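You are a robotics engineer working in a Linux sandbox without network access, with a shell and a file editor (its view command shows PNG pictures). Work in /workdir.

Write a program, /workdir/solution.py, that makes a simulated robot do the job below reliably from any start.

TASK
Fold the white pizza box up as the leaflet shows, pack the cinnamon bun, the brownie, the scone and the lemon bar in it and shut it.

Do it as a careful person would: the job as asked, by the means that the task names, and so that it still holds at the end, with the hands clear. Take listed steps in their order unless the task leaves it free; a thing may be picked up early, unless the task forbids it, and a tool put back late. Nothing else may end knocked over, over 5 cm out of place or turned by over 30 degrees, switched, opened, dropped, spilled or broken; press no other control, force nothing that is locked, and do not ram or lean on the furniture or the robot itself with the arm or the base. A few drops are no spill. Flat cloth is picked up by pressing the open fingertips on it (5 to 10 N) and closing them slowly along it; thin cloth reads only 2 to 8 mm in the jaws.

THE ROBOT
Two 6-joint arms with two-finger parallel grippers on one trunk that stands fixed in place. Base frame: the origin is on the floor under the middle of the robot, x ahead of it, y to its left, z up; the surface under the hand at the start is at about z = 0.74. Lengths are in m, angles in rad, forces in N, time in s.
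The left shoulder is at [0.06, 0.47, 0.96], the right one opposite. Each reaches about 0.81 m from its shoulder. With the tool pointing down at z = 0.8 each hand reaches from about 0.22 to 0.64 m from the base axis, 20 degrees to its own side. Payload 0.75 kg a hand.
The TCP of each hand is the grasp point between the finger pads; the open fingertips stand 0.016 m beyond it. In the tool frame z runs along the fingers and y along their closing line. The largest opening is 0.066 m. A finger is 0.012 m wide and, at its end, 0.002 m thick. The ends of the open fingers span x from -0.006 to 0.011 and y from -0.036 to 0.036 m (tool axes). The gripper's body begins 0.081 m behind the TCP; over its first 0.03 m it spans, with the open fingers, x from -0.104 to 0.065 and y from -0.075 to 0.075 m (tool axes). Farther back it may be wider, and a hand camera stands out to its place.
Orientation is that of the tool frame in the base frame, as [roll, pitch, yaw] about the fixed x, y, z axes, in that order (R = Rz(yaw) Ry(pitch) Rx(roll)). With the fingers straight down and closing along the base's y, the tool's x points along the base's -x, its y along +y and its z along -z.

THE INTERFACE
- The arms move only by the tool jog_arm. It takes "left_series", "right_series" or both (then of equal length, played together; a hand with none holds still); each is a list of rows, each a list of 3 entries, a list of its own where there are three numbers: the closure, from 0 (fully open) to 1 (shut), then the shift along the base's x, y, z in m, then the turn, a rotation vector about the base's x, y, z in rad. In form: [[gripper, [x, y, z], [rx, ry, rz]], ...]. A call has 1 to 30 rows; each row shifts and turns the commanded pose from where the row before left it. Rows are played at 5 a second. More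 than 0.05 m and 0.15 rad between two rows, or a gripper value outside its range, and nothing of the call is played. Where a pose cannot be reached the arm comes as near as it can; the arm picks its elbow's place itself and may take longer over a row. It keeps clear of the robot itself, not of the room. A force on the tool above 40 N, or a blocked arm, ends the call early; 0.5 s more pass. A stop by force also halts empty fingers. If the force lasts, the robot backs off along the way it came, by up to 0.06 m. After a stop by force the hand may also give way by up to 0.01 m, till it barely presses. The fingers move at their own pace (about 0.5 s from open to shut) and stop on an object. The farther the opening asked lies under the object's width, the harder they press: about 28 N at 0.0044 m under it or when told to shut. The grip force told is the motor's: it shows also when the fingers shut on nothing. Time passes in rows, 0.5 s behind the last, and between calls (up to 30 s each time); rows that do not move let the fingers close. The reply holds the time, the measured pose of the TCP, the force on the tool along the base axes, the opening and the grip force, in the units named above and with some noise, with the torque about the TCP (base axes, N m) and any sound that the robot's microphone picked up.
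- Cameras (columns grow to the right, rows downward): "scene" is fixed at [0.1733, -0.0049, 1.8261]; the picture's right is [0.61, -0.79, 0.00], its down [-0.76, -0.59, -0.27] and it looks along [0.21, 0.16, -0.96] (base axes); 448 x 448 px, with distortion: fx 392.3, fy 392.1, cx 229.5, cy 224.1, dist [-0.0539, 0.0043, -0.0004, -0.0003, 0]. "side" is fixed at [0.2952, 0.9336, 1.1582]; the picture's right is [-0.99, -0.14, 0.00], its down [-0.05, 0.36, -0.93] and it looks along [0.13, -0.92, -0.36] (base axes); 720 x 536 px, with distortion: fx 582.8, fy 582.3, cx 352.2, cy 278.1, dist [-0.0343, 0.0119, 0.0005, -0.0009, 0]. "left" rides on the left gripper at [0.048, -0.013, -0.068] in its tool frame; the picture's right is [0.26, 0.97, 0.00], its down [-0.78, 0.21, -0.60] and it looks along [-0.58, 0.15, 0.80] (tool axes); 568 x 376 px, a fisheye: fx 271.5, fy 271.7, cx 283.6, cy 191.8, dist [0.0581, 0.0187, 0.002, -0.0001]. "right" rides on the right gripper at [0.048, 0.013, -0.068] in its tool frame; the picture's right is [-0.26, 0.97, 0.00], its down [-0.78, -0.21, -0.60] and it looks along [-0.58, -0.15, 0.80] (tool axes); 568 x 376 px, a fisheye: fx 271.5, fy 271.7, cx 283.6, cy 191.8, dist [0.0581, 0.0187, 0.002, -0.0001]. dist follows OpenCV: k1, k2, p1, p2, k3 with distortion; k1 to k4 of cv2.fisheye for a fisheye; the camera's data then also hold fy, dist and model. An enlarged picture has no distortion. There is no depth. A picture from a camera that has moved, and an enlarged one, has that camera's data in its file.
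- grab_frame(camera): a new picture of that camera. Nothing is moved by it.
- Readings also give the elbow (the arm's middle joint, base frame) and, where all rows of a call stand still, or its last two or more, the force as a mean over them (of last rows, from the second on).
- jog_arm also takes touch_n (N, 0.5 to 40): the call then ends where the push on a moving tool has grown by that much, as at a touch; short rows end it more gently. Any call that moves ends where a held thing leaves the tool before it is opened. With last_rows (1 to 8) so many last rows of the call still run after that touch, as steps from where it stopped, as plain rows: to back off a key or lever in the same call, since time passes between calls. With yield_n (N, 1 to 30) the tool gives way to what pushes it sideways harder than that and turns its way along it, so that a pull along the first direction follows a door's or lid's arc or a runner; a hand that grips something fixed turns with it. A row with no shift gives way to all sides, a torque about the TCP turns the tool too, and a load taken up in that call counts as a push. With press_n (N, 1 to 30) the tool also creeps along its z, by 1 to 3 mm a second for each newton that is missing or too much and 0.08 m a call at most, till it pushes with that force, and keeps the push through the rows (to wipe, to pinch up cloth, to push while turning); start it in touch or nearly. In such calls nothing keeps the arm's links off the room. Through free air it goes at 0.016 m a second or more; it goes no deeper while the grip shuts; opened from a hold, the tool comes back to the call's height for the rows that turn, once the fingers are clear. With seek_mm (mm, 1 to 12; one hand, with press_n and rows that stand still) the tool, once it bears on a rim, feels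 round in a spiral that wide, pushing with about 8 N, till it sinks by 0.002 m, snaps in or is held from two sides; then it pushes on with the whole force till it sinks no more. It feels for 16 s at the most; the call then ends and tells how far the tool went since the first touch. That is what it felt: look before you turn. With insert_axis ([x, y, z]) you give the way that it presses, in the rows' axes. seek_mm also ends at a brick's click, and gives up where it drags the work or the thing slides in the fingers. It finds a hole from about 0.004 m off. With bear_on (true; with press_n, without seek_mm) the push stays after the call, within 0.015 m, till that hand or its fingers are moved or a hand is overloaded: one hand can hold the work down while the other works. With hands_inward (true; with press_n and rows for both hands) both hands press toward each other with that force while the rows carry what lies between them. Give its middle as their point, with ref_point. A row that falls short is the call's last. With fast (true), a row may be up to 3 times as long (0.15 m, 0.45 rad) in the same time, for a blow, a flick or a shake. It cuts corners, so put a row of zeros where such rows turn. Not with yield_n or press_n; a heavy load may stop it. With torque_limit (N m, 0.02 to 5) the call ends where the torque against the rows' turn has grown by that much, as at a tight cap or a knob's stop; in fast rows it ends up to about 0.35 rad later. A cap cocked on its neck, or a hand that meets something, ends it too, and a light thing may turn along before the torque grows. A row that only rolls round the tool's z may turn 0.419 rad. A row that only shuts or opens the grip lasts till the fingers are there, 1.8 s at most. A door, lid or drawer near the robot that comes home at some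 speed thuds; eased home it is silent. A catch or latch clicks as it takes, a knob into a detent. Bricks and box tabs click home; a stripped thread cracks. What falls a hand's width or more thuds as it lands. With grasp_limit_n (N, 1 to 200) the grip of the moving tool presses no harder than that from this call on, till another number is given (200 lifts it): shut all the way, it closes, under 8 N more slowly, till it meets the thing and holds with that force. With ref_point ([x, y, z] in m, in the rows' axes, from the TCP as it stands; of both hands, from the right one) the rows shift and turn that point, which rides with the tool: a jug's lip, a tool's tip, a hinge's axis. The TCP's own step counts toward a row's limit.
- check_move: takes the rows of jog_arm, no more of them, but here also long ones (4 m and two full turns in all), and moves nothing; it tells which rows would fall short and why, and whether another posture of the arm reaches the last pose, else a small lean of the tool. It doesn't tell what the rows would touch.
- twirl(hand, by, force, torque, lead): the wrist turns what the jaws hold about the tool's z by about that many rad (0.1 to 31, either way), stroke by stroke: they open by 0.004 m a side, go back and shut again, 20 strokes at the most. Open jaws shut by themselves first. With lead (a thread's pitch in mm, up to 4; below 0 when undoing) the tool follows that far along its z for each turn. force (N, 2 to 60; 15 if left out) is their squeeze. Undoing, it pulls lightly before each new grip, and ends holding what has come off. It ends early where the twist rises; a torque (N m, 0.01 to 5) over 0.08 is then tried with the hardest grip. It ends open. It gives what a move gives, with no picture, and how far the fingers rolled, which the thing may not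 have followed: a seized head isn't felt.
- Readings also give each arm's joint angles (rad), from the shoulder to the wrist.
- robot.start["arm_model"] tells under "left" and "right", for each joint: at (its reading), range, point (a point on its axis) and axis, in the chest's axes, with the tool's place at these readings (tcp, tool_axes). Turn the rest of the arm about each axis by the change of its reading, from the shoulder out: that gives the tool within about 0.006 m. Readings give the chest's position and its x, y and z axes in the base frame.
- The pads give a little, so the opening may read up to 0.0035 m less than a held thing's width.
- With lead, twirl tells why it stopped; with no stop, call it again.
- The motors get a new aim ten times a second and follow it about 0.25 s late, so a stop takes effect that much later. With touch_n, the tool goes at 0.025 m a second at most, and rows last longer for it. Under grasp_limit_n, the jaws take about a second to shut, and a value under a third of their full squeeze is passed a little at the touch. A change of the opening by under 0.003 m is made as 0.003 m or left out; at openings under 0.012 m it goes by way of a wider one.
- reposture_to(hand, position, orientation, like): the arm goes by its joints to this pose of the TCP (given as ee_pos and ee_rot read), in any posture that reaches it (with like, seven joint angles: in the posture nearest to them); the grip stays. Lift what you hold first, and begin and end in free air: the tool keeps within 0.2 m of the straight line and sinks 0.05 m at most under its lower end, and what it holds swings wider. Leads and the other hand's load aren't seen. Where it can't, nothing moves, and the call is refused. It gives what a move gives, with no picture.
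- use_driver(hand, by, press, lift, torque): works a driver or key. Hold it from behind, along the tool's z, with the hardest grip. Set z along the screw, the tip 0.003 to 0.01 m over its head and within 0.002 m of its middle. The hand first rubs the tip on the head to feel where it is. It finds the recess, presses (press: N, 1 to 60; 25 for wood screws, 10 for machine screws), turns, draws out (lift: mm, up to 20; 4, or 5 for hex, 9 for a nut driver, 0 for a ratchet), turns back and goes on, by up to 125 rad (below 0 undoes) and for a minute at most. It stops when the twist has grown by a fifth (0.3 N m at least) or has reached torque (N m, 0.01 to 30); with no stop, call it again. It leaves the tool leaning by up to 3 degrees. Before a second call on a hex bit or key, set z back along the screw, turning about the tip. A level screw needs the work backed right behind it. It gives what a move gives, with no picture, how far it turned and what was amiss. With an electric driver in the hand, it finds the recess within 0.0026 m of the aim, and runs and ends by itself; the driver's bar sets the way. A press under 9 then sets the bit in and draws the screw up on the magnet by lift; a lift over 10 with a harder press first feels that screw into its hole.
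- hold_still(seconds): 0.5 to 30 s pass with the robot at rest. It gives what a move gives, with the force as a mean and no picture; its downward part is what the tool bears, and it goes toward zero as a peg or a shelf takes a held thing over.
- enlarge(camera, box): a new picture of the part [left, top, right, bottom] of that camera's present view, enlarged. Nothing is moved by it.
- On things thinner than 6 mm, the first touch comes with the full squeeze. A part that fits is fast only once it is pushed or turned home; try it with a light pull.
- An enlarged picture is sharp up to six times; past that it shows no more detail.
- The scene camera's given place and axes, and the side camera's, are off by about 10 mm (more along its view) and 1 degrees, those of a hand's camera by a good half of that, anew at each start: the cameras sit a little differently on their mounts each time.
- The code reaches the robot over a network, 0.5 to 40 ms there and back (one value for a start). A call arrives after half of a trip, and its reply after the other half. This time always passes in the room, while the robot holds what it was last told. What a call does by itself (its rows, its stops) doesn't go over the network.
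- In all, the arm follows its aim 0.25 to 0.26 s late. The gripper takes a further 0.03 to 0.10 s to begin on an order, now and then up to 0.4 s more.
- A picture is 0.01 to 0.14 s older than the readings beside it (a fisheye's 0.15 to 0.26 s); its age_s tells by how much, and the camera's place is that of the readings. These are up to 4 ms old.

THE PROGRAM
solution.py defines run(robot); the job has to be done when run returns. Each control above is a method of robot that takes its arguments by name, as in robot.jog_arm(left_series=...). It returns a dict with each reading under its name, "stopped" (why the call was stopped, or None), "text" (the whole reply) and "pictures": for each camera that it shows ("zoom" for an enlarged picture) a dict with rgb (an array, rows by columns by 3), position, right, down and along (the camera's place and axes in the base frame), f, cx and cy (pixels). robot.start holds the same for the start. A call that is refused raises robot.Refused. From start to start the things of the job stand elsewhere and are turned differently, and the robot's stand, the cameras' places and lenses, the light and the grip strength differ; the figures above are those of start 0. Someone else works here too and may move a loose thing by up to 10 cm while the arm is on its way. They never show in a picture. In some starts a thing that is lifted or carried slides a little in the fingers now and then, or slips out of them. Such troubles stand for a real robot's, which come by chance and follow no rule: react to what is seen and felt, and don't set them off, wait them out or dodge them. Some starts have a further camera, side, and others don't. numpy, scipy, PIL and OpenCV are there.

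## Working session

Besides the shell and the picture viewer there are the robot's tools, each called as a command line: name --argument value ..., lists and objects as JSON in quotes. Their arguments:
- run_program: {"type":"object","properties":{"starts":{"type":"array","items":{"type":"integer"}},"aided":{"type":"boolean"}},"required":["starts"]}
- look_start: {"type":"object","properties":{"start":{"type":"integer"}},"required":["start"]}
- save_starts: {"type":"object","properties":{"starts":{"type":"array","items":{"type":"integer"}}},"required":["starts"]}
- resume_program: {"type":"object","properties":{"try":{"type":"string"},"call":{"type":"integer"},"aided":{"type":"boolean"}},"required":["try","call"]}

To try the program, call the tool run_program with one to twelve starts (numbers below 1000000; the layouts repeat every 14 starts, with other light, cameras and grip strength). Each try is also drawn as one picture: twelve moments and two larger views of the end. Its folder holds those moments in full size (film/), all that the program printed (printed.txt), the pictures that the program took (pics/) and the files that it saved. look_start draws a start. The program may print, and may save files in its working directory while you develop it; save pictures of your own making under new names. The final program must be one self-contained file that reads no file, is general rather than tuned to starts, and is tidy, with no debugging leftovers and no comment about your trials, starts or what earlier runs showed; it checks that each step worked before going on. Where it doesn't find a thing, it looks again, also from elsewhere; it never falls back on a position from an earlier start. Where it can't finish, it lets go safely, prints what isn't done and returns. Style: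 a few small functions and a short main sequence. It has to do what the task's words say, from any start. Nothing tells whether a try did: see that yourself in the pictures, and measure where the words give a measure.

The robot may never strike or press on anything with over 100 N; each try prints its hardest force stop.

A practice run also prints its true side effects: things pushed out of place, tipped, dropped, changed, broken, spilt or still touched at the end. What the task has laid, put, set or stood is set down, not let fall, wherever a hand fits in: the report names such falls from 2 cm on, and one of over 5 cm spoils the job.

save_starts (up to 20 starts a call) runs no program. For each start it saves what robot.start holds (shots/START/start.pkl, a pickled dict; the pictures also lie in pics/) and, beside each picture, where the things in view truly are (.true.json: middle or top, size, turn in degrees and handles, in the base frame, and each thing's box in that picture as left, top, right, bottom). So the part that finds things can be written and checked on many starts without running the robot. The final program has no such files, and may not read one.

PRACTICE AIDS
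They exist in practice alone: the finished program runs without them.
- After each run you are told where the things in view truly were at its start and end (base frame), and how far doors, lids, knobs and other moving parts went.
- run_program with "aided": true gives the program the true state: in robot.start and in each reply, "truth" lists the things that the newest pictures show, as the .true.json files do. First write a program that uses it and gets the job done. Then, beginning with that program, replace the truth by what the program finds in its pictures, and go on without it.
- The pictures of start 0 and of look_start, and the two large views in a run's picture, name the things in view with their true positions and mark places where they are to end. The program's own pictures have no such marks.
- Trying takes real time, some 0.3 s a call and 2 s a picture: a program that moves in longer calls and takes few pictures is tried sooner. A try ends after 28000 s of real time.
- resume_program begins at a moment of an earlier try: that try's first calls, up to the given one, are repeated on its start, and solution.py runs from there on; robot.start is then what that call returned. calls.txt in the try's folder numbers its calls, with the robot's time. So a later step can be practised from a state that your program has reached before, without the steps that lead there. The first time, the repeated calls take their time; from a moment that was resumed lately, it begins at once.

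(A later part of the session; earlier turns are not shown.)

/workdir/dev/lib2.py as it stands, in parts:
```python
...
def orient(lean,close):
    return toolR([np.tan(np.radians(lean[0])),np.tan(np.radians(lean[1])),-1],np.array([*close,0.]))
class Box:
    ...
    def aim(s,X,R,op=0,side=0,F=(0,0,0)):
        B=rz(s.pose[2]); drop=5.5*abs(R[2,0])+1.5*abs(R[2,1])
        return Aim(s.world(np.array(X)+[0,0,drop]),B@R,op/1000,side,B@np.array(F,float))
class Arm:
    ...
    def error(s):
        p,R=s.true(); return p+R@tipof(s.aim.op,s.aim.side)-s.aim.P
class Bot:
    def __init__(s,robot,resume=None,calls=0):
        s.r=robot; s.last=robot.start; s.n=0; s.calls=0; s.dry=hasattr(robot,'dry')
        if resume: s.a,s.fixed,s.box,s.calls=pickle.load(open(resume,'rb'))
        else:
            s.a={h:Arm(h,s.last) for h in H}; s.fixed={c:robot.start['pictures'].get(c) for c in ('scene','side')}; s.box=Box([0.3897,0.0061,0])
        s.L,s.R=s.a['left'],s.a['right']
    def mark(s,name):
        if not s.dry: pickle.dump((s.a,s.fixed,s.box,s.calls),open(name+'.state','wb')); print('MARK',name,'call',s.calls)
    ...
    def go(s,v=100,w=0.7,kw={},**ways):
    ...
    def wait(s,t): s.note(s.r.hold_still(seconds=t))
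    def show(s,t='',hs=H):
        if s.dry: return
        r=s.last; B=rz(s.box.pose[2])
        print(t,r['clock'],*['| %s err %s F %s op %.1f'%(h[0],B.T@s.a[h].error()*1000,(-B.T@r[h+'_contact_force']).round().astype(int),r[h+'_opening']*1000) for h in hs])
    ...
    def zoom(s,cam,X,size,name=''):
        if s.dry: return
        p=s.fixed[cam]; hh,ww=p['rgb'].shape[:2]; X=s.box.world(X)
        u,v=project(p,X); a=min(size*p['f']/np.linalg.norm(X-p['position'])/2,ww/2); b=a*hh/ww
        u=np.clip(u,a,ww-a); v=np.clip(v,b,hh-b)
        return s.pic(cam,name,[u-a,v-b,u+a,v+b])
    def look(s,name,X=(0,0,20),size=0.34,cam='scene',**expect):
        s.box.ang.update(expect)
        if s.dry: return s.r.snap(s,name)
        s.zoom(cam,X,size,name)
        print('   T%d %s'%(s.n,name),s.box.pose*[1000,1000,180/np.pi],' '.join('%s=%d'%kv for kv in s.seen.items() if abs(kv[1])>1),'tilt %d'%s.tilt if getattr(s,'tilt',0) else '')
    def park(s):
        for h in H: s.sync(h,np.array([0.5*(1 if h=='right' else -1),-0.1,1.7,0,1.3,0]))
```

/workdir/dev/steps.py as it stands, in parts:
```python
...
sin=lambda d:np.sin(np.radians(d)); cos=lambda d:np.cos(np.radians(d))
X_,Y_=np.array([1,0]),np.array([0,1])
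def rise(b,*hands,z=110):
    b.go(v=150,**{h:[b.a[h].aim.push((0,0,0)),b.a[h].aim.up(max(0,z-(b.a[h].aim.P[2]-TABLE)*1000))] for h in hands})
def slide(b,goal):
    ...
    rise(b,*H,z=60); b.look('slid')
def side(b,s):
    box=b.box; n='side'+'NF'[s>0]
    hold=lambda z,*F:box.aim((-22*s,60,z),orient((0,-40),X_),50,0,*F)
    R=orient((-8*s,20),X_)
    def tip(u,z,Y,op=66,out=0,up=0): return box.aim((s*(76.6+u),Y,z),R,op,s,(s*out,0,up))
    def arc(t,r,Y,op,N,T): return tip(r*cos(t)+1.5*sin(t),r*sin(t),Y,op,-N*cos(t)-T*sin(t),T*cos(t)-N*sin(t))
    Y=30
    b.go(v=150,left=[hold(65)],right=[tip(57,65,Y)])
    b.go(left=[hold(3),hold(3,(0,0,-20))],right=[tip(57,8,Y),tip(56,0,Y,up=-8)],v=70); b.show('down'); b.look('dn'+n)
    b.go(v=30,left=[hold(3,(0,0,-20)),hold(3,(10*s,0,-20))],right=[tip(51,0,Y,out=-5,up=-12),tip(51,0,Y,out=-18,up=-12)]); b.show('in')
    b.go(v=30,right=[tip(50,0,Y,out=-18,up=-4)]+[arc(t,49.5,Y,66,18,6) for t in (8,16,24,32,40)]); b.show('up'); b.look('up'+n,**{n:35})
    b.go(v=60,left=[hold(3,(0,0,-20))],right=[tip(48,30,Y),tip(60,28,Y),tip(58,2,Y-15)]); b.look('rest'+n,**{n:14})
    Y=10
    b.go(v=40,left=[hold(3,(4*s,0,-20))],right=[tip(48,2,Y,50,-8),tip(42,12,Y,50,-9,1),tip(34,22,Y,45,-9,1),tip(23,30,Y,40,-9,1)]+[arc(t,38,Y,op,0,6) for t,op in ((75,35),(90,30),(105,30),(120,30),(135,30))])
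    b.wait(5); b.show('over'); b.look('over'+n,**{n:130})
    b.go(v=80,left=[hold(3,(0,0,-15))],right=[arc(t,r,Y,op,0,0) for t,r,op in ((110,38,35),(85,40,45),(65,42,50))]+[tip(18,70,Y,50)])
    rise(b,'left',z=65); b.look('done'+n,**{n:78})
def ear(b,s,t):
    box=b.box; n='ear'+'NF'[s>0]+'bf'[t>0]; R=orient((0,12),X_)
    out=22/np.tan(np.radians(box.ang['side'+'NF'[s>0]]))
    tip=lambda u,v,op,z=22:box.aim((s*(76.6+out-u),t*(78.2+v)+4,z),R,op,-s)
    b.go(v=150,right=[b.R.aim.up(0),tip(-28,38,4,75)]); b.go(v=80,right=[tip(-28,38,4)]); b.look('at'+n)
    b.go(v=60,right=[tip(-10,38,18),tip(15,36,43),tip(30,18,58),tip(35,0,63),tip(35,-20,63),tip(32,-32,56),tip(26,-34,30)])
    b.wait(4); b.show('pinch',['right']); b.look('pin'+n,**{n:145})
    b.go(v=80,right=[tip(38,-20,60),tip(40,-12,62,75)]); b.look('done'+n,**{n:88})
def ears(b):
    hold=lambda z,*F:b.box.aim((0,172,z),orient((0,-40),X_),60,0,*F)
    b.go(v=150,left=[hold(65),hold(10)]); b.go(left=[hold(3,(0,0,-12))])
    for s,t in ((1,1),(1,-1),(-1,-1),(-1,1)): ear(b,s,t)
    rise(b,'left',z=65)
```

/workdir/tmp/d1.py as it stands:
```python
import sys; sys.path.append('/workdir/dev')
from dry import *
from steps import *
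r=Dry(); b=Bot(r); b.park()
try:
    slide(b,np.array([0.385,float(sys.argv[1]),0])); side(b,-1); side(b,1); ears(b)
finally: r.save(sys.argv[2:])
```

```bash
cd /workdir; python3 tmp/d1.py -0.165 oversideN upsideF oversideF atearNf 2>&1 | cut -c1-230 | tail -40
```

```text
slid       9s  | l el1.34 p0.61 r0.1..1.7 r el1.55 p0.53 r0.1..2.3 | l: r:
dnsideN   12s 25:fish/table -3:rail/platform | l el0.93 p0.73 r1.0..1.2 r el2.09 p0.16 r1.9..2.3 | l:0:f+/floor,0:f-/floor r:5:f+/floor,5:f-/sideN
upsideN   16s 25:fish/table -1:rail/platform | l el0.93 p0.73 r1.2..1.2 r el2.17 p0.16 r1.9..2.1 | l:0:f+/floor,0:f-/floor r:0:f-/sideN
restsideN  18s 25:fish/table -4:rail/platform | l el0.93 p0.73 r1.2..1.2 r el2.18 p0.15 r1.8..2.1 | l:0:f+/floor,0:f-/floor r:7:f+/floor
oversideN  26s 25:fish/table -3:rail/platform 29:d405/fish | l el0.93 p0.73 r1.2..1.2 r el2.10 p0.15 r1.7..2.0 | l:0:f+/floor,0:f-/floor r:0:f-/sideN
donesideN  28s 25:fish/table | l el0.93 p0.73 r1.1..1.2 r el2.12 p0.29 r1.9..2.1 | l: r:
dnsideF   31s 25:fish/table 29:d405/fish | l el0.99 p0.61 r1.1..1.2 r el1.26 p0.49 r1.8..2.0 | l:0:f+/floor,0:f-/floor r:5:f+/sideF,5:f-/floor
upsideF   35s 25:fish/table | l el1.15 p0.61 r1.2..1.2 r el1.30 p0.95 r1.8..1.9 | l:0:f+/floor,0:f-/floor r:0:f+/sideF
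restsideF  36s 25:fish/table | l el1.15 p0.61 r1.2..1.2 r el1.26 p0.96 r1.8..1.9 | l:0:f+/floor,0:f-/floor r:7:f-/floor
oversideF  45s 25:fish/table | l el1.15 p0.61 r1.2..1.2 r el1.33 p0.83 r1.8..1.8 | l:0:f+/floor,0:f-/floor r:0:f+/sideF
donesideF  47s 25:fish/table | l el1.15 p0.61 r1.1..1.2 r el1.48 p0.86 r1.8..1.8 | l: r:
atearFf   51s 25:fish/table | l el1.29 p0.59 r1.2..1.8 r el0.80 p1.00 r1.8..2.3 | l:0:f+/inner,0:f-/inner r:7:f-/earFf
pinearFf  57s 25:fish/table | l el1.58 p0.59 r1.8..1.8 r el0.92 p0.84 r2.1..2.2 | l:0:f+/inner,0:f-/inner r:0:f+/sideF,0:f-/earFf
doneearFf  58s 25:fish/table | l el1.58 p0.59 r1.8..1.8 r el1.30 p0.86 r2.1..2.2 | l:0:f+/inner,0:f-/inner r:
atearFb   61s 25:fish/table | l el1.58 p0.59 r1.8..1.8 r el1.30 p0.81 r1.7..2.2 | l:0:f+/inner,0:f-/inner r:8:f-/earFb
pinearFb  67s 25:fish/table | l el1.58 p0.59 r1.8..1.8 r el1.65 p0.74 r1.7..1.9 | l:0:f+/inner,0:f-/inner r:0:f+/sideF,0:f-/earFb
doneearFb  69s 25:fish/table | l el1.58 p0.59 r1.8..1.8 r el1.68 p0.75 r1.9..1.9 | l:0:f+/inner,0:f-/inner r:
atearNb   71s 25:fish/table 17:rail/platform | l el1.58 p0.59 r1.8..1.8 r el1.69 p0.37 r1.7..1.9 | l:0:f+/inner,0:f-/inner r:8:f+/earNb
pinearNb  78s 25:fish/table 19:rail/platform | l el1.58 p0.59 r1.8..1.8 r el2.18 p0.39 r1.7..2.0 | l:0:f+/inner,0:f-/inner r:0:f+/earNb,0:f-/sideN
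doneearNb  79s 25:fish/table | l el1.58 p0.59 r1.8..1.8 r el2.20 p0.46 r1.9..2.0 | l:0:f+/inner,0:f-/inner r:
atearNf   81s 25:fish/table 17:rail/platform 29:d405/rail | l el1.58 p0.59 r1.8..1.8 r el1.72 p0.62 r2.0..2.5 | l:0:f+/inner,0:f-/inner r:7:f+/earNf
pinearNf  88s 25:fish/table 19:rail/platform | l el1.58 p0.59 r1.8..1.8 r el1.70 p0.56 r2.3..2.5 | l:0:f+/inner,0:f-/inner r:0:f+/earNf,0:f-/sideN
doneearNf  89s 25:fish/table | l el1.58 p0.59 r1.8..1.8 r el1.82 p0.57 r2.3..2.4 | l:0:f+/inner,0:f-/inner r:
```

```bash
cd /workdir; sed -i 's/R=orient((-8\*s,20),X_)/R=orient((5,10) if s<0 else (-8,20),X_)/' dev/steps.py; sed -i 's/0.385/0.395/' tmp/d1.py; python3 tmp/d1.py -0.165 oversideN upsideF oversideF atearNf 2>&1 | cut -c1-150 | head -6
cat > solution.py <<'EOF'
import sys; sys.path.append('/workdir/dev')
from steps import *
def run(robot):
    b=Bot(robot); b.park(); b.look('flat',(0,-60,0),0.6)
    slide(b,np.array([0.395,-0.165,0])); b.mark('slid')
    side(b,-1); b.mark('sideN'); side(b,1); b.mark('sideF')
EOF
```

```text
slid       9s  | l el1.29 p0.61 r0.1..1.7 r el1.55 p0.56 r0.1..2.3 | l: r:
dnsideN   12s 25:fish/table 11:rail/platform | l el0.87 p0.76 r1.0..1.2 r el2.03 p0.41 r2.0..2.5 | l:0:f+/floor,0:f-/floor r:3:f+/floor,5:f-/sideN
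upsideN   16s 25:fish/table 14:rail/platform 20:d405/rail | l el0.87 p0.76 r1.2..1.2 r el2.00 p0.41 r2.4..2.4 | l:0:f+/floor,0:f-/floor r:0:f-/sideN
restsideN  18s 25:fish/table 10:rail/platform 22:d405/rail | l el0.87 p0.76 r1.2..1.2 r el2.01 p0.39 r2.4..2.5 | l:0:f+/floor,0:f-/floor r:5:f+/floor
oversideN  26s 25:fish/table 11:rail/platform 20:d405/fish | l el0.87 p0.76 r1.2..1.2 r el1.94 p0.38 r2.3..2.4 | l:0:f+/floor,0:f-/floor r:0:f-/sideN
donesideN  28s 25:fish/table 22:d405/rail | l el0.87 p0.76 r1.1..1.2 r el1.95 p0.52 r2.3..2.4 | l: r:
```

run_program --starts '[1]' --aided true

```text
start 1: the program crashed; ended at 3 s after 2 calls; force stops 0; side effects: none; picture: runs/020_start1/film.png
truly, at the start (base frame, m): white pizza box middle [0.39, 0.006, 0.741], turned 180.0 degrees; cinnamon bun middle [0.442, 0.301, 0.762], turned 17.0 degrees; white pizza box inside top [0.39, 0.004, 0.743], turned 180.0 degrees; brownie middle [0.356, 0.277, 0.761], turned 23.0 degrees; scone middle [0.328, 0.365, 0.763], turned 37.0 degrees; lemon bar middle [0.414, 0.39, 0.76], turned 102.0 degrees; white pizza box right side middle [0.287, 0.006, 0.741], turned to -0.0 degrees (shut 90.0, open 0.0); white pizza box right back ear middle [0.287, -0.101, 0.741], turned to 0.0 degrees (shut 90.0, open 0.0); white pizza box right front ear middle [0.288, 0.114, 0.741], turned to -0.0 degrees (shut 90.0, open 0.0); white pizza box back wall middle [0.389, -0.101, 0.741], turned to -0.0 degrees (shut 90.0, open 0.0); white pizza box front wall middle [0.39, 0.113, 0.741], turned to -0.0 degrees (shut 90.0, open 0.0); white pizza box wall top middle [0.39, 0.142, 0.741], turned to -0.0 degrees (shut 90.0, open 0.0); white pizza box right lid wing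 middle [0.298, -0.206, 0.741], turned to 0.0 degrees (shut 90.0, open 0.0); white pizza box left side middle [0.492, 0.006, 0.741], turned to -0.0 degrees (shut 90.0, open 0.0); white pizza box inner wall middle [0.39, 0.171, 0.741], turned to 0.0 degrees (shut 90.0, open 0.0); white pizza box lid middle [0.389, -0.203, 0.741], turned to 0.0 degrees (shut 90.0, open 0.0)
truly, at the end (base frame, m): white pizza box middle [0.39, 0.006, 0.741], turned 180.0 degrees; cinnamon bun middle [0.442, 0.301, 0.762], turned 17.0 degrees; white pizza box inside top [0.39, 0.004, 0.743], turned 180.0 degrees; brownie middle [0.356, 0.277, 0.761], turned 23.0 degrees; scone middle [0.328, 0.365, 0.763], turned 37.0 degrees; lemon bar middle [0.414, 0.39, 0.76], turned 102.0 degrees; white pizza box lid flap middle [0.389, -0.3, 0.741], turned to 0.0 degrees (shut 90.0, open 0.0); bun board middle [0.385, 0.333, 0.745], turned -163.0 degrees; white pizza box lid middle [0.389, -0.203, 0.741], turned to 0.0 degrees (shut 90.0, open 0.0); white pizza box left lid wing middle [0.481, -0.207, 0.741], turned to 0.0 degrees (shut 90.0, open 0.0); white pizza box right lid wing middle [0.298, -0.206, 0.741], turned to 0.0 degrees (shut 90.0, open 0.0); white pizza box inner wall middle [0.39, 0.171, 0.741], turned to 0.0 degrees (shut 90.0, open 0.0); white pizza box wall top middle [0.39, 0.142, 0.741], turned to -0.0 degrees (shut 90.0, open 0.0); white pizza box front wall middle [0.39, 0.113, 0.741], turned to -0.0 degrees (shut 90.0, open 0.0); white pizza box back wall middle [0.389, -0.101, 0.741], turned to -0.0 degrees (shut 90.0, open 0.0); white pizza box right front ear middle [0.288, 0.114, 0.741], turned to -0.0 degrees (shut 90.0, open 0.0)
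truly, parts that move: white pizza box right side turns from 90 (shut) to 0 (open) degrees: -0 at the start, -0 to -0 on the way, -0 at the end; white pizza box right back ear turns from 90 (shut) to 0 (open) degrees: 0 at the start, 0 to 0 on the way, 0 at the end; white pizza box right front ear turns from 90 (shut) to 0 (open) degrees: -0 at the start, -0 to -0 on the way, -0 at the end; white pizza box back wall turns from 90 (shut) to 0 (open) degrees: -0 at the start, -0 to -0 on the way, -0 at the end; white pizza box front wall turns from 90 (shut) to 0 (open) degrees: -0 at the start, -0 to -0 on the way, -0 at the end; white pizza box wall top turns from 90 (shut) to 0 (open) degrees: -0 at the start, -0 to -0 on the way, -0 at the end; white pizza box right lid wing turns from 90 (shut) to 0 (open) degrees: 0 at the start, 0 to 0 on the way, 0 at the end; white pizza box left side turns from 90 (shut) to 0 (open) degrees: -0 at the start, -0 to -0 on the way, -0 at the end
Traceback (most recent call last):
  File "solution.py", line 4, in run
    b=Bot(robot); b.park(); b.look('flat',(0,-60,0),0.6)
                            ~~~~~~^^^^^^^^^^^^^^^^^^^^^^
  File "/workdir/dev/lib2.py", line 133, in look
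    if s.dry: return s.r.snap(s,name)
                     ~~~~~~~~^^^^^^^^
TypeError: Robot.__getattr__.<locals>.call() takes 0 positional arguments but 2 were given
```

```bash
cd /workdir; sed -i "s/s.dry=hasattr(robot,'dry')/s.dry=type(robot).__name__=='Dry'/" dev/lib2.py
```

```text
(no output)
```

run_program --starts '[1]' --aided true

```text
start 1: the program ran to its end; ended at 63 s after 36 calls; force stops 1, the hardest at 40 N; side effects: none; picture: runs/021_start1/film.png
truly, at the start (base frame, m): white pizza box middle [0.39, 0.006, 0.741], turned 180.0 degrees; cinnamon bun middle [0.442, 0.301, 0.762], turned 17.0 degrees; white pizza box inside top [0.39, 0.004, 0.743], turned 180.0 degrees; brownie middle [0.356, 0.277, 0.761], turned 23.0 degrees; scone middle [0.328, 0.365, 0.763], turned 37.0 degrees; lemon bar middle [0.414, 0.39, 0.76], turned 102.0 degrees; white pizza box right side middle [0.287, 0.006, 0.741], turned to -0.0 degrees (shut 90.0, open 0.0); white pizza box right back ear middle [0.287, -0.101, 0.741], turned to 0.0 degrees (shut 90.0, open 0.0); white pizza box right front ear middle [0.288, 0.114, 0.741], turned to -0.0 degrees (shut 90.0, open 0.0); white pizza box back wall middle [0.389, -0.101, 0.741], turned to -0.0 degrees (shut 90.0, open 0.0); white pizza box front wall middle [0.39, 0.113, 0.741], turned to -0.0 degrees (shut 90.0, open 0.0); white pizza box wall top middle [0.39, 0.142, 0.741], turned to -0.0 degrees (shut 90.0, open 0.0); white pizza box right lid wing middle [0.298, -0.206, 0.741], turned to 0.0 degrees (shut 90.0, open 0.0); white pizza box left side middle [0.492, 0.006, 0.741], turned to -0.0 degrees (shut 90.0, open 0.0); white pizza box inner wall middle [0.39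, 0.171, 0.741], turned to 0.0 degrees (shut 90.0, open 0.0); white pizza box lid middle [0.389, -0.203, 0.741], turned to 0.0 degrees (shut 90.0, open 0.0)
truly, at the end (base frame, m): white pizza box middle [0.327, -0.142, 0.742], turned -173.0 degrees; cinnamon bun middle [0.442, 0.301, 0.762], turned 17.0 degrees; white pizza box inside top [0.328, -0.144, 0.743], turned -173.0 degrees; brownie middle [0.356, 0.277, 0.761], turned 23.0 degrees; scone middle [0.328, 0.365, 0.763], turned 37.0 degrees; lemon bar middle [0.414, 0.39, 0.76], turned 102.0 degrees; white pizza box left side middle [0.429, -0.13, 0.742], turned to 0.0 degrees (shut 90.0, open 0.0); white pizza box front wall middle [0.315, -0.036, 0.742], turned to 0.0 degrees (shut 90.0, open 0.0); white pizza box wall top middle [0.311, -0.007, 0.742], turned to -0.0 degrees (shut 90.0, open 0.0); white pizza box inner wall middle [0.308, 0.021, 0.742], turned to 0.0 degrees (shut 90.0, open 0.0); white pizza box left back ear middle [0.441, -0.236, 0.742], turned to 0.1 degrees (shut 90.0, open 0.0); white pizza box right front ear middle [0.213, -0.048, 0.742], turned to 0.1 degrees (shut 90.0, open 0.0); white pizza box left front ear middle [0.416, -0.024, 0.742], turned to 0.3 degrees (shut 90.0, open 0.0); white pizza box right side middle [0.226, -0.154, 0.742], turned to 0.2 degrees (shut 90.0, open 0.0); white pizza box back wall middle [0.34, -0.249, 0.742], turned to -0.0 degrees (shut 90.0, open 0.0); white pizza box right back ear middle [0.239, -0.26, 0.742], turned to 0.1 degrees (shut 90.0, open 0.0)
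truly, parts that move: white pizza box right side turns from 90 (shut) to 0 (open) degrees: -0 at the start, -0 to 0.2 on the way, 0.2 at the end; white pizza box right back ear turns from 90 (shut) to 0 (open) degrees: 0 at the start, 0 to 0.2 on the way, 0.1 at the end; white pizza box right front ear turns from 90 (shut) to 0 (open) degrees: -0 at the start, -0 to 0.2 on the way, 0.1 at the end; white pizza box back wall turns from 90 (shut) to 0 (open) degrees: -0 at the start, -0 to -0 on the way, -0 at the end; white pizza box front wall turns from 90 (shut) to 0 (open) degrees: -0 at the start, -0 to 0.1 on the way, 0 at the end; white pizza box wall top turns from 90 (shut) to 0 (open) degrees: -0 at the start, -0.1 to -0 on the way, -0 at the end; white pizza box right lid wing turns from 90 (shut) to 0 (open) degrees: 0 at the start, 0 to 0 on the way, 0 at the end; white pizza box left side turns from 90 (shut) to 0 (open) degrees: -0 at the start, -0 to -0 on the way, 0 at the end
   T1 flat [389.7   5.7  -0.1]  
slid 13.2 | l err [-2.1 -1.1  1. ] F [0 0 4] op 49.9 | r err [3.2 0.2 2.3] F [0 0 2] op 49.9
   T2 slid [ 400.3 -149.    -0.1]  
MARK slid call 8
down 18.5 | l err [-0.8  0.5  0.1] F [ -6   3 -26] op 49.9 | r err [-3.5 -4.3 -0.8] F [  3   6 -20] op 66.0
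   T3 dnsideN [ 400.1 -148.7   -0.2]  
in 20.1 | l err [-0.5  1.7 -1.2] F [ -5  -5 -25] op 49.9 | r err [ 4.3 -4.3  0.9] F [20  5 -5] op 66.0
up 23.0 | l err [-0.8  1.7 -0.8] F [ -4  -6 -27] op 50.4 | r err [ 36.4 -12.4   3.6] F [1 0 3] op 66.0
   T4 upsideN [ 403.  -148.9    1. ]  
   T5 restsideN [ 403.  -148.9    1. ]  
over 34.8 | l err [-2.1  0.9 -0.5] F [ -4  -1 -26] op 50.2 | r err [ 7.9 -3.6 -2.3] F [ 2  3 -1] op 29.6
   T6 oversideN [ 404.5 -149.6    1.7]  
   T7 donesideN [ 405.1 -149.9    1.5]  
MARK sideN call 22
down 42.5 | l err [-0.1  1.1 -1.1] F [ -5   6 -22] op 49.9 | r err [-1.2 -3.   0.5] F [  8   6 -17] op 65.0
   T8 dnsideF [ 405.  -149.9    1.6]  
  >> 44.4 stopped in row 5 (left hand): the force on the tool passed its limit at 40 N (the readings are from after the stop); the commanded pose is now the mea
in 44.4 | l err [0. 0. 0.] F [ 2 -4 -1] op 49.9 | r err [0. 0. 0.] F [ 6  2 -2] op 66.0
up 47.8 | l err [-0.6 -1.3  1.1] F [ 2 -3 -1] op 49.9 | r err [-42.7  23.7 -15.9] F [-8 -4  3] op 66.0
   T9 upsideF [ 365.  -150.9    0.7]  
   T10 restsideF [ 351.  -146.2    2.7]  
over 59.9 | l err [22.2 12.2 -1.3] F [-5  5 -7] op 49.4 | r err [-3.1 -0.2  4.4] F [-5 -4  2] op 30.4
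   T11 oversideF [ 344.2 -141.1    3.9]  
   T12 donesideF [ 327.4 -142.2    6.8]  
MARK sideF call 36
```

```bash
cd /workdir; cat > solution.py <<'EOF'
import sys; sys.path.append('/workdir/dev')
from steps import *
def run(robot):
    b=Bot(robot,'/workdir/runs/021_start1/slid.state'); box=b.box; s=-1
    hold=lambda z,*F:box.aim((22,50,z),orient((0,-40),X_),50,0,*F)
    b.go(v=150,left=[hold(65)]); b.go(left=[hold(3),hold(3,(0,0,-18))])
    for lean,N,Y in (((5,10),10,10),((5,0),10,0),((10,0),10,0),((-2,0),10,0),((5,0),6,0),((5,0),14,0)):
        R=orient(lean,X_)
        def tip(u,z,out=0,up=0): return box.aim((s*(76.6+u),Y,z),R,66,s,(s*out,0,up))
        b.go(v=150,right=[tip(57,30)])
        b.go(right=[tip(57,8),tip(56,0,up=-5)],v=70)
        b.go(v=30,right=[tip(51,0,out=-N,up=-6)]); out=[]
        for z,up in ((0,-3),(0,0),(2,1),(4,2),(6,3),(8,4),(10,4)):
            b.go(v=30,right=[tip(51,z,out=-N,up=up)])
            b.zoom('side',(-120,Y,8),0.05,'%d_%d_%d_'%(*lean,N)); e=b.R.error()*1000; F=b.last['right_contact_force']
            out.append('(%.1f %.1f|%d %d|%.1f)'%(e[0],z+e[2],-F[0],-F[2],box.ang['sideN']))
            if e[0]>9 or box.ang['sideN']>9: break
        print(lean,N,*out)
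        b.go(right=[tip(51,12),tip(57,30)]); b.look('x')
EOF
```

```text
(no output)
```

resume_program --try "021_start1" --call 8 --aided true

```text
start 1: the program ran to its end; ended at 63 s after 82 calls; force stops 0; side effects: bun box is still touched; picture: runs/022_start1/film.png
truly, at the start (base frame, m): white pizza box middle [0.39, 0.006, 0.741], turned 180.0 degrees; cinnamon bun middle [0.442, 0.301, 0.762], turned 17.0 degrees; white pizza box inside top [0.39, 0.004, 0.743], turned 180.0 degrees; brownie middle [0.356, 0.277, 0.761], turned 23.0 degrees; scone middle [0.328, 0.365, 0.763], turned 37.0 degrees; lemon bar middle [0.414, 0.39, 0.76], turned 102.0 degrees; white pizza box right side middle [0.287, 0.006, 0.741], turned to -0.0 degrees (shut 90.0, open 0.0); white pizza box right back ear middle [0.287, -0.101, 0.741], turned to 0.0 degrees (shut 90.0, open 0.0); white pizza box right front ear middle [0.288, 0.114, 0.741], turned to -0.0 degrees (shut 90.0, open 0.0); white pizza box back wall middle [0.389, -0.101, 0.741], turned to -0.0 degrees (shut 90.0, open 0.0); white pizza box front wall middle [0.39, 0.113, 0.741], turned to -0.0 degrees (shut 90.0, open 0.0); white pizza box wall top middle [0.39, 0.142, 0.741], turned to -0.0 degrees (shut 90.0, open 0.0); white pizza box right lid wing middle [0.298, -0.206, 0.741], turned to 0.0 degrees (shut 90.0, open 0.0); white pizza box left side middle [0.492, 0.006, 0.741], turned to -0.0 degrees (shut 90.0, open 0.0); white pizza box inner wall middle [0.39, 0.171, 0.741], turned to 0.0 degrees (shut 90.0, open 0.0); white pizza box lid middle [0.389, -0.203, 0.741], turned to 0.0 degrees (shut 90.0, open 0.0)
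truly, at the end (base frame, m): white pizza box middle [0.429, -0.141, 0.741], turned -174.0 degrees; cinnamon bun middle [0.442, 0.301, 0.762], turned 17.0 degrees; white pizza box inside top [0.429, -0.143, 0.743], turned -174.0 degrees; brownie middle [0.356, 0.277, 0.761], turned 23.0 degrees; scone middle [0.328, 0.365, 0.763], turned 37.0 degrees; lemon bar middle [0.414, 0.39, 0.76], turned 102.0 degrees; white pizza box right side middle [0.327, -0.152, 0.742], turned to 0.0 degrees (shut 90.0, open 0.0); white pizza box front wall middle [0.418, -0.034, 0.742], turned to 0.0 degrees (shut 90.0, open 0.0); white pizza box wall top middle [0.415, -0.006, 0.742], turned to -0.0 degrees (shut 90.0, open 0.0); white pizza box left front ear middle [0.519, -0.024, 0.742], turned to 0.0 degrees (shut 90.0, open 0.0); white pizza box inner wall middle [0.412, 0.023, 0.742], turned to 0.0 degrees (shut 90.0, open 0.0); white pizza box left side middle [0.53, -0.13, 0.742], turned to 0.0 degrees (shut 90.0, open 0.0); white pizza box right back ear middle [0.338, -0.258, 0.742], turned to 0.0 degrees (shut 90.0, open 0.0); white pizza box right front ear middle [0.316, -0.045, 0.742], turned to 0.0 degrees (shut 90.0, open 0.0); white pizza box back wall middle [0.44, -0.248, 0.741], turned to 0.0 degrees (shut 90.0, open 0.0); white pizza box left back ear middle [0.541, -0.237, 0.742], turned to 0.0 degrees (shut 90.0, open 0.0)
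truly, parts that move: white pizza box right side turns from 90 (shut) to 0 (open) degrees: -0 at the start, -0 to 11.4 on the way, 0 at the end; white pizza box right back ear turns from 90 (shut) to 0 (open) degrees: 0 at the start, 0 to 0 on the way, 0 at the end; white pizza box right front ear turns from 90 (shut) to 0 (open) degrees: -0 at the start, -0 to -0 on the way, 0 at the end; white pizza box back wall turns from 90 (shut) to 0 (open) degrees: -0 at the start, -0 to -0 on the way, 0 at the end; white pizza box front wall turns from 90 (shut) to 0 (open) degrees: -0 at the start, -0 to 0.1 on the way, 0 at the end; white pizza box wall top turns from 90 (shut) to 0 (open) degrees: -0 at the start, -0 to -0 on the way, -0 at the end; white pizza box right lid wing turns from 90 (shut) to 0 (open) degrees: 0 at the start, 0 to 0 on the way, 0 at the end; white pizza box left side turns from 90 (shut) to 0 (open) degrees: -0 at the start, -0 to -0 on the way, 0 at the end
(5, 10) 10 (2.3 -0.1|10 3|0.0) (4.7 2.0|10 2|0.5) (23.3 11.0|0 2|0.1)
   T4 x [ 403.7 -148.2    0.8]  
(5, 0) 10 (1.9 -0.6|7 2|0.1) (3.0 0.2|9 3|0.2) (4.0 2.9|8 4|3.1) (2.1 4.5|10 6|5.2) (2.1 6.7|9 6|7.9) (3.8 9.4|8 6|10.3)
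   T11 x [ 406.2 -147.1    1.1]  
(10, 0) 10 (4.3 -0.2|7 3|0.2) (2.8 0.2|10 2|0.3) (2.3 0.9|9 4|1.6) (2.5 4.4|8 5|5.4) (3.0 7.8|10 5|8.9) (3.2 9.1|10 5|11.0)
   T18 x [ 408.2 -146.7    1.4]  
(-2, 0) 10 (23.3 6.6|0 0|0.0)
   T20 x [ 408.6 -146.3    1.4]  
(5, 0) 6 (3.2 1.7|7 1|0.2) (2.3 1.7|7 3|0.3) (2.5 2.9|7 4|1.2) (13.6 10.1|0 3|1.3)
   T25 x [ 409.4 -146.1    1.8] sideN=1 
(5, 0) 14 (5.9 -0.2|11 4|2.1) (7.9 2.7|12 3|4.6) (6.4 4.7|12 4|7.0) (4.7 5.9|12 4|8.7) (7.4 9.2|12 5|11.4)
   T31 x [ 428.8 -141.     5.9]
```

```bash
cd /workdir; python3 - <<'EOF'
import re
s=open('dev/steps.py').read()
a=s.index('def side(b,s):'); e=s.index('def ear(b,s,t):')
s=s[:a]+'''def side(b,s):
    box=b.box; n='side'+'NF'[s>0]
    hold=lambda z,*F:box.aim((-22*s,45 if s<0 else 25,z),orient((0,-40),X_),50,0,*F)
    R=orient((10,0) if s<0 else (-7,0),X_)
    def tip(u,z,Y,op=66,out=0,up=0): return box.aim((s*(76.6+u),Y,z),R,op,s,(s*out,0,up))
    def arc(t,r,Y,op,N,T): return tip(r*cos(t)+1.5*sin(t),r*sin(t),Y,op,-N-T*sin(t),T*cos(t))
    Y=0 if s<0 else -20
    b.go(v=150,left=[hold(65)],right=[tip(57,65,Y)])
    b.go(left=[hold(3),hold(3,(0,0,-19))],right=[tip(57,8,Y),tip(56,0,Y,up=-5)],v=70); b.show('down')
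    b.go(v=30,left=[hold(3,(5*s,0,-19))],right=[tip(51,0,Y,out=-11,up=-6)]); b.show('in')
    b.go(v=20,right=[tip(51,0,Y,out=-11)]+[arc(t,50,Y,66,N,4) for t,N in ((6,11),(14,10),(22,9),(30,8),(38,7))]); b.show('up'); b.look('up'+n,**{n:35})
    b.go(v=60,left=[hold(3,(0,0,-19))],right=[tip(48,30,Y),tip(60,28,Y),tip(58,2,Y)]); b.look('rest'+n,**{n:14})
    R=orient((10,12) if s<0 else (-7,12),X_)
    b.go(v=40,left=[hold(3,(3*s,0,-19))],right=[tip(48,2,Y,50,-7),tip(42,12,Y,50,-8,1),tip(34,22,Y,45,-8,1),tip(23,30,Y,40,-8,1)]+[arc(t,38,Y,op,0,6) for t,op in ((75,35),(90,30),(105,30),(120,30),(135,30))])
    b.wait(5); b.show('over'); b.look('over'+n,**{n:130})
    b.go(v=80,left=[hold(3,(0,0,-15))],right=[arc(t,r,Y,op,0,0) for t,r,op in ((110,38,35),(85,40,45),(65,42,50))]+[tip(18,70,Y,50)])
    rise(b,'left',z=65); b.look('done'+n,**{n:78})
'''+s[e:]
open('dev/steps.py','w').write(s)
EOF
python3 tmp/d1.py -0.165 2>&1 | cut -c1-170 | head -11
cat > solution.py <<'EOF'
import sys; sys.path.append('/workdir/dev')
from steps import *
def run(robot):
    b=Bot(robot,'/workdir/runs/021_start1/slid.state')
    side(b,-1); b.mark('sideN'); side(b,1); b.mark('sideF'); ears(b); b.mark('ears')
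EOF
```

```text
slid       9s  | l el1.29 p0.61 r0.1..1.7 r el1.55 p0.56 r0.1..2.3 | l: r:
upsideN   15s 25:fish/table 3:rail/platform | l el0.75 p0.80 r1.0..1.1 r el2.03 p0.52 r2.0..2.8 | l:0:f+/floor,0:f-/floor r:0:f-/sideN
restsideN  17s 25:fish/table 1:rail/platform | l el0.75 p0.80 r1.1..1.1 r el2.04 p0.52 r2.7..2.8 | l:0:f+/floor,0:f-/floor r:
oversideN  25s 25:fish/table 2:rail/platform 26:d405/rail | l el0.75 p0.80 r1.1..1.1 r el2.04 p0.24 r2.3..2.7 | l:0:f+/floor,0:f-/floor r:0:f-/sideN
donesideN  27s 25:fish/table 25:d405/rail | l el0.75 p0.80 r1.0..1.1 r el2.06 p0.39 r2.3..2.4 | l: r:
upsideF   33s 25:fish/table 13:d405/house | l el0.79 p0.71 r1.0..1.0 r el1.12 p0.60 r2.1..2.3 | l:0:f+/floor,0:f-/floor r:0:f+/sideF
restsideF  35s 25:fish/table | l el0.86 p0.71 r1.0..1.0 r el1.12 p1.18 r2.1..2.1 | l:0:f+/floor,0:f-/floor r:7:f-/floor
oversideF  43s 25:fish/table 26:d405/rail | l el0.86 p0.71 r1.0..1.0 r el1.23 p0.89 r1.9..2.0 | l:0:f+/floor,0:f-/floor r:0:f+/sideF
donesideF  45s 25:fish/table 23:d405/rail | l el0.86 p0.71 r1.0..1.0 r el1.44 p0.92 r1.9..1.9 | l: r:
atearFf   49s 25:fish/table 29:d405/rail | l el1.07 p0.61 r1.1..1.7 r el0.71 p1.07 r1.9..2.2 | l:0:f+/inner,0:f-/inner r:7:f-/earFf
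pinearFf  56s 25:fish/table | l el1.54 p0.61 r1.7..1.7 r el0.85 p0.87 r2.1..2.2 | l:0:f+/inner,0:f-/inner r:0:f+/sideF,0:f-/earFf
```

```bash
cd /workdir; sed -i 's/orient((10,0) if s<0/orient((7,0) if s<0/; s/orient((10,12) if s<0/orient((5,10) if s<0/' dev/steps.py
```

```text
(no output)
```

resume_program --try "021_start1" --call 8 --aided true

```text
start 1: the program ran to its end; ended at 116 s after 61 calls; force stops 0; side effects: none; picture: runs/023_start1/film.png
truly, at the start (base frame, m): white pizza box middle [0.39, 0.006, 0.741], turned 180.0 degrees; cinnamon bun middle [0.442, 0.301, 0.762], turned 17.0 degrees; white pizza box inside top [0.39, 0.004, 0.743], turned 180.0 degrees; brownie middle [0.356, 0.277, 0.761], turned 23.0 degrees; scone middle [0.328, 0.365, 0.763], turned 37.0 degrees; lemon bar middle [0.414, 0.39, 0.76], turned 102.0 degrees; white pizza box right side middle [0.287, 0.006, 0.741], turned to -0.0 degrees (shut 90.0, open 0.0); white pizza box right back ear middle [0.287, -0.101, 0.741], turned to 0.0 degrees (shut 90.0, open 0.0); white pizza box right front ear middle [0.288, 0.114, 0.741], turned to -0.0 degrees (shut 90.0, open 0.0); white pizza box back wall middle [0.389, -0.101, 0.741], turned to -0.0 degrees (shut 90.0, open 0.0); white pizza box front wall middle [0.39, 0.113, 0.741], turned to -0.0 degrees (shut 90.0, open 0.0); white pizza box wall top middle [0.39, 0.142, 0.741], turned to -0.0 degrees (shut 90.0, open 0.0); white pizza box right lid wing middle [0.298, -0.206, 0.741], turned to 0.0 degrees (shut 90.0, open 0.0); white pizza box left side middle [0.492, 0.006, 0.741], turned to -0.0 degrees (shut 90.0, open 0.0); white pizza box inner wall middle [0.39, 0.171, 0.741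], turned to 0.0 degrees (shut 90.0, open 0.0); white pizza box lid middle [0.389, -0.203, 0.741], turned to 0.0 degrees (shut 90.0, open 0.0)
truly, at the end (base frame, m): white pizza box middle [0.416, -0.151, 0.742], turned -178.0 degrees; cinnamon bun middle [0.442, 0.301, 0.762], turned 17.0 degrees; white pizza box inside top [0.416, -0.153, 0.743], turned -178.0 degrees; brownie middle [0.356, 0.277, 0.761], turned 23.0 degrees; scone middle [0.328, 0.365, 0.763], turned 37.0 degrees; lemon bar middle [0.414, 0.39, 0.76], turned 102.0 degrees; white pizza box inner wall middle [0.41, 0.013, 0.741], turned to 0.1 degrees (shut 90.0, open 0.0); white pizza box right front ear middle [0.331, -0.047, 0.766], turned to -1.2 degrees (shut 90.0, open 0.0); white pizza box wall top middle [0.411, -0.015, 0.742], turned to -0.1 degrees (shut 90.0, open 0.0); white pizza box right side middle [0.335, -0.154, 0.767], turned to 79.4 degrees (shut 90.0, open 0.0); white pizza box front wall middle [0.412, -0.044, 0.742], turned to 0.0 degrees (shut 90.0, open 0.0); white pizza box left front ear middle [0.495, -0.041, 0.766], turned to -0.5 degrees (shut 90.0, open 0.0); white pizza box left side middle [0.498, -0.149, 0.767], turned to 77.3 degrees (shut 90.0, open 0.0); white pizza box right back ear middle [0.338, -0.261, 0.767], turned to -0.8 degrees (shut 90.0, open 0.0); white pizza box back wall middle [0.419, -0.259, 0.742], turned to -0.1 degrees (shut 90.0, open 0.0); white pizza box left back ear middle [0.501, -0.255, 0.766], turned to -0.0 degrees (shut 90.0, open 0.0)
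truly, parts that move: white pizza box right side turns from 90 (shut) to 0 (open) degrees: -0 at the start, -0 to 136.4 on the way, 79.4 at the end; white pizza box right back ear turns from 90 (shut) to 0 (open) degrees: 0 at the start, -3.8 to 1.5 on the way, -0.8 at the end; white pizza box right front ear turns from 90 (shut) to 0 (open) degrees: -0 at the start, -3.8 to 0.6 on the way, -1.2 at the end; white pizza box back wall turns from 90 (shut) to 0 (open) degrees: -0 at the start, -0.1 to -0 on the way, -0.1 at the end; white pizza box front wall turns from 90 (shut) to 0 (open) degrees: -0 at the start, -0.1 to 0.1 on the way, 0 at the end; white pizza box wall top turns from 90 (shut) to 0 (open) degrees: -0 at the start, -0.1 to -0 on the way, -0.1 at the end; white pizza box right lid wing turns from 90 (shut) to 0 (open) degrees: 0 at the start, 0 to 0.1 on the way, 0.1 at the end; white pizza box left side turns from 90 (shut) to 0 (open) degrees: -0 at the start, -0 to 133.4 on the way, 77.3 at the end
down 18.4 | l err [ 0.6  1.  -0.2] F [ -4   3 -23] op 49.9 | r err [-4.5 -2.7 -0.6] F [  2   2 -14] op 66.0
in 19.6 | l err [-0.2  1.3 -0.6] F [-10   3 -23] op 49.9 | r err [-1.1 -2.  -0.6] F [ 16   9 -16] op 66.0
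up 22.5 | l err [ 0.7  1.8 -0.6] F [ -7   0 -26] op 49.9 | r err [21.3 -1.3  9.6] F [1 0 4] op 66.0
   T1 upsideN [ 400.  -148.9   -0.1] sideN=10 
   T2 restsideN [ 400.  -148.8   -0.1] sideN=10 
over 34.0 | l err [ 1.7  2.3 -0.5] F [ -6   2 -21] op 49.7 | r err [4.9 2.1 1.1] F [ 5  2 -6] op 30.9
   T3 oversideN [ 402.  -147.9    0.1] sideN=136 earNf=-3 earNb=-3 
   T4 donesideN [ 402.4 -148.3    0.2] sideN=78 
MARK sideN call 21
down 41.3 | l err [-0.4  0.6 -0.3] F [ -5   7 -20] op 49.9 | r err [-0.8 -3.9  0.2] F [  0   1 -14] op 65.0
in 42.5 | l err [-0.8  0.3 -1.2] F [  6  -1 -13] op 50.2 | r err [-1.5 -3.3  0.4] F [-13  -1  -4] op 66.0
up 45.4 | l err [-1.   0.6 -1.4] F [  5  -1 -13] op 50.4 | r err [-19.9  16.   -2.9] F [-8 -5  3] op 66.0
   T5 upsideF [ 400.9 -148.3   -0.4] sideF=3 sideN=78 
   T6 restsideF [ 400.9 -148.3   -0.4] sideF=3 sideN=78 
over 56.8 | l err [-1.9  0.3 -0.7] F [  7  -5 -16] op 50.2 | r err [-4.7  1.6  0.1] F [-5 -2 -1] op 30.9
   T7 oversideF [ 394.2 -150.    -3.2] sideF=133 sideN=78 
   T8 donesideF [ 392.1 -149.8   -3.9] sideF=76 sideN=78 
MARK sideF call 34
   T9 atearFf [ 392.1 -149.8   -3.8] sideF=76 sideN=78 
pinch 74.2 | r err [4.8 3.2 6.4] F [-8 -6  2] op 29.9
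   T10 pinearFf [ 383.8 -151.5   -6. ] sideF=120 earFb=-1 sideN=78 
   T11 doneearFf [ 382.4 -151.7   -6.3] sideF=77 sideN=78 earFb=-1 
   T12 atearFb [ 382.2 -151.8   -6.4] earFb=-1 sideF=77 
pinch 87.1 | r err [ 8.8 -5.2  2.6] F [-6 -1  3] op 29.1
   T13 pinearFb [ 378.1 -150.7   -7.6] sideF=116 sideN=78 
   T14 doneearFb [ 371.5 -150.2   -9.5] sideF=77 
   T15 atearNb [ 371.7 -150.4   -9.4] sideN=78 
pinch 99.9 | r err [-1.4  1.5 -1.2] F [ 3  3 -2] op 30.4
   T16 pinearNb [ 389.1 -148.7   -5.6] sideN=108 earNb=1 sideF=77 
   T17 doneearNb [ 405.5 -150.9   -0.8] earNb=1 sideN=79 
   T18 atearNf [ 405.5 -150.9   -0.8] sideN=78 sideF=77 earNb=1 
pinch 112.5 | r err [-7.4  9.1  2. ] F [ 6  2 -3] op 29.1
   T19 pinearNf [ 409.9 -151.9    0.6] sideN=121 sideF=77 
   T20 doneearNf [ 415.8 -151.1    1.9] earNf=-1 sideN=79 sideF=77 
MARK ears call 69
```

```bash
cd /workdir; python3 - <<'EOF'
s=open('dev/steps.py').read()
s=s.replace("tip(r*cos(t)+1.5*sin(t),r*sin(t),Y,op,-N-T*sin(t),T*cos(t))","tip(r*cos(t)+1.5*sin(t),r*sin(t),Y,op,-N*cos(t)-T*sin(t),T*cos(t)-N*sin(t))")
s=s.replace("[tip(51,0,Y,out=-11)]+[arc(t,50,Y,66,N,4) for t,N in ((6,11),(14,10),(22,9),(30,8),(38,7))]","[tip(51,0,Y,out=-12)]+[arc(t,50,Y,66,12,4) for t in (6,14,22,30)]").replace("out=-11,up=-6","out=-12,up=-6")
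s=s.replace("right=[tip(48,30,Y),tip(60,28,Y),tip(58,2,Y)]","right=[tip(48,24,Y),tip(60,22,Y),tip(58,2,Y)]")
a=s.index('def ear(b,s,t):')
s=s[:a]+'''def ear(b,s,t):
    box=b.box; n='ear'+'NF'[s>0]+'bf'[t>0]; R=orient((-3*s,14 if t>0 else 5),X_)
    tip=lambda u,v,z,op,side,F=(0,0):box.aim((s*(76.6-u),t*(78.2+v),z),R,op,side,(-s*F[0],t*F[1],0))
    b.go(v=150,right=[tip(-21,48,68,38,s)]); b.go(v=80,right=[tip(-21,48,20,38,s),tip(-14,48,9,32,s)]); b.look('at'+n)
    b.go(v=40,right=[tip(48*sin(a)-2,48*cos(a)+7*sin(a),9,25,s,(3*cos(a),-3*sin(a))) for a in (0,20,40,60,80,100)])
    b.wait(2); b.show('A',['right']); b.look('A'+n,**{n:100})
    R=orient((0,14 if t>0 else 5),X_)
    b.go(v=100,right=[tip(46,25,12,25,s),tip(40,40,68,25,s),tip(38,58,68,64,-s),tip(38,58,16,64,-s)]); b.look('B'+n,**{n:55})
    b.go(v=50,right=[tip(40,20,16,64,-s),tip(40,0,16,64,-s,(0,-3)),tip(38,-18,16,58,-s,(0,-3)),tip(33,-30,16,45,-s,(0,-2)),tip(25,-36,16,27,-s)])
    b.wait(4); b.show('pinch',['right']); b.look('pin'+n,**{n:145})
    b.go(v=80,right=[tip(38,-20,16,60,-s),tip(40,5,20,62,-s),tip(40,10,68,62,-s)]); b.look('done'+n,**{n:88})
def ears(b):
    for t,Y in ((-1,30),(1,170)):
        hold=lambda z,*F:b.box.aim((0,Y,z),orient((0,-40),X_),55,0,*F)
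        b.go(v=150,left=[hold(65),hold(10)]); b.go(left=[hold(3,(0,0,-18))])
        for s in (1,-1): ear(b,s,t)
        rise(b,'left',z=65); b.mark('ears%d'%t)
'''
open('dev/steps.py','w').write(s)
EOF
python3 tmp/d1.py -0.165 2>&1 | cut -c1-190 | tail -20
cat > solution.py <<'EOF'
import sys; sys.path.append('/workdir/dev')
from steps import *
def run(robot):
    b=Bot(robot,'/workdir/runs/023_start1/sideF.state')
    ears(b)
EOF
```

```text
atearFb   48s 25:fish/table 23:d405/f- | l el0.77 p0.77 r1.0..1.0 r el1.44 p0.83 r1.8..1.9 | l:0:f+/floor,0:f-/floor r:8:f-/back,8:f-/lid
AearFb    52s 25:fish/table | l el0.77 p0.77 r1.0..1.0 r el1.70 p0.73 r1.8..2.0 | l:0:f+/floor,0:f-/floor r:0:f+/earFb,6:f+/back,6:f+/floor,7:f-/back,7:f-/floor
BearFb    55s 25:fish/table | l el0.77 p0.77 r1.0..1.0 r el1.74 p0.66 r1.8..2.0 | l:0:f+/floor,0:f-/floor r:
pinearFb  61s 25:fish/table | l el0.77 p0.77 r1.0..1.0 r el1.59 p0.76 r1.9..2.1 | l:0:f+/floor,0:f-/floor r:0:f+/sideF,0:f-/earFb,6:f+/earFb
doneearFb  62s 25:fish/table | l el0.77 p0.77 r1.0..1.0 r el1.60 p0.80 r2.0..2.0 | l:0:f+/floor,0:f-/floor r:
atearNb   65s 25:fish/table | l el0.77 p0.77 r1.0..1.0 r el1.79 p0.39 r2.0..2.1 | l:0:f+/floor,0:f-/floor r:8:f+/back,8:f+/lid
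AearNb    69s 25:fish/table | l el0.77 p0.77 r1.0..1.0 r el2.04 p0.40 r2.0..2.1 | l:0:f+/floor,0:f-/floor r:0:f-/earNb,6:f-/back,6:f-/floor,7:f+/back,7:f+/floor
BearNb    72s 25:fish/table | l el0.77 p0.77 r1.0..1.0 r el2.05 p0.48 r1.9..2.0 | l:0:f+/floor,0:f-/floor r:
pinearNb  78s 25:fish/table | l el0.77 p0.77 r1.0..1.0 r el2.07 p0.49 r2.0..2.2 | l:0:f+/floor,0:f-/floor r:0:f+/earNb,0:f-/sideN,6:f-/earNb
doneearNb  79s 25:fish/table | l el0.77 p0.77 r1.0..1.0 r el2.09 p0.54 r2.1..2.2 | l:0:f+/floor,0:f-/floor r:
atearFf   85s 25:fish/table 25:d405/rail | l el0.77 p0.61 r1.0..1.7 r el0.91 p0.69 r2.1..2.2 | l:0:f+/inner,0:f-/inner r:8:f-/front
AearFf    90s 25:fish/table | l el1.53 p0.61 r1.7..1.7 r el0.99 p0.80 r2.1..2.2 | l:0:f+/inner,0:f-/inner r:0:f+/earFf,6:f+/floor,7:f-/floor
BearFf    92s 25:fish/table 1:d405/fish | l el1.53 p0.61 r1.7..1.7 r el0.97 p0.78 r2.2..2.3 | l:0:f+/inner,0:f-/inner r:4:f-/earFf
pinearFf  99s 25:fish/table | l el1.53 p0.61 r1.7..1.7 r el1.06 p0.81 r2.0..2.2 | l:0:f+/inner,0:f-/inner r:0:f+/sideF,0:f-/earFf
doneearFf 100s 25:fish/table | l el1.53 p0.61 r1.7..1.7 r el1.23 p0.82 r2.1..2.2 | l:0:f+/inner,0:f-/inner r:
atearNf  102s 25:fish/table 2:d405/fish | l el1.53 p0.61 r1.7..1.7 r el1.33 p0.58 r2.2..2.5 | l:0:f+/inner,0:f-/inner r:8:f+/front
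AearNf   107s 25:fish/table 25:d405/fish | l el1.53 p0.61 r1.7..1.7 r el1.58 p0.58 r2.2..2.4 | l:0:f+/inner,0:f-/inner r:0:f-/earNf,6:f-/floor,7:f+/floor
BearNf   109s 25:fish/table 1:d405/fish | l el1.53 p0.61 r1.7..1.7 r el1.49 p0.64 r2.2..2.4 | l:0:f+/inner,0:f-/inner r:4:f+/earNf
pinearNf 116s 25:fish/table 28:d405/fish | l el1.53 p0.61 r1.7..1.7 r el1.62 p0.54 r2.1..2.4 | l:0:f+/inner,0:f-/inner r:0:f+/earNf,0:f-/sideN
doneearNf 117s 25:fish/table | l el1.53 p0.61 r1.7..1.7 r el1.74 p0.54 r2.2..2.3 | l:0:f+/inner,0:f-/inner r:
```

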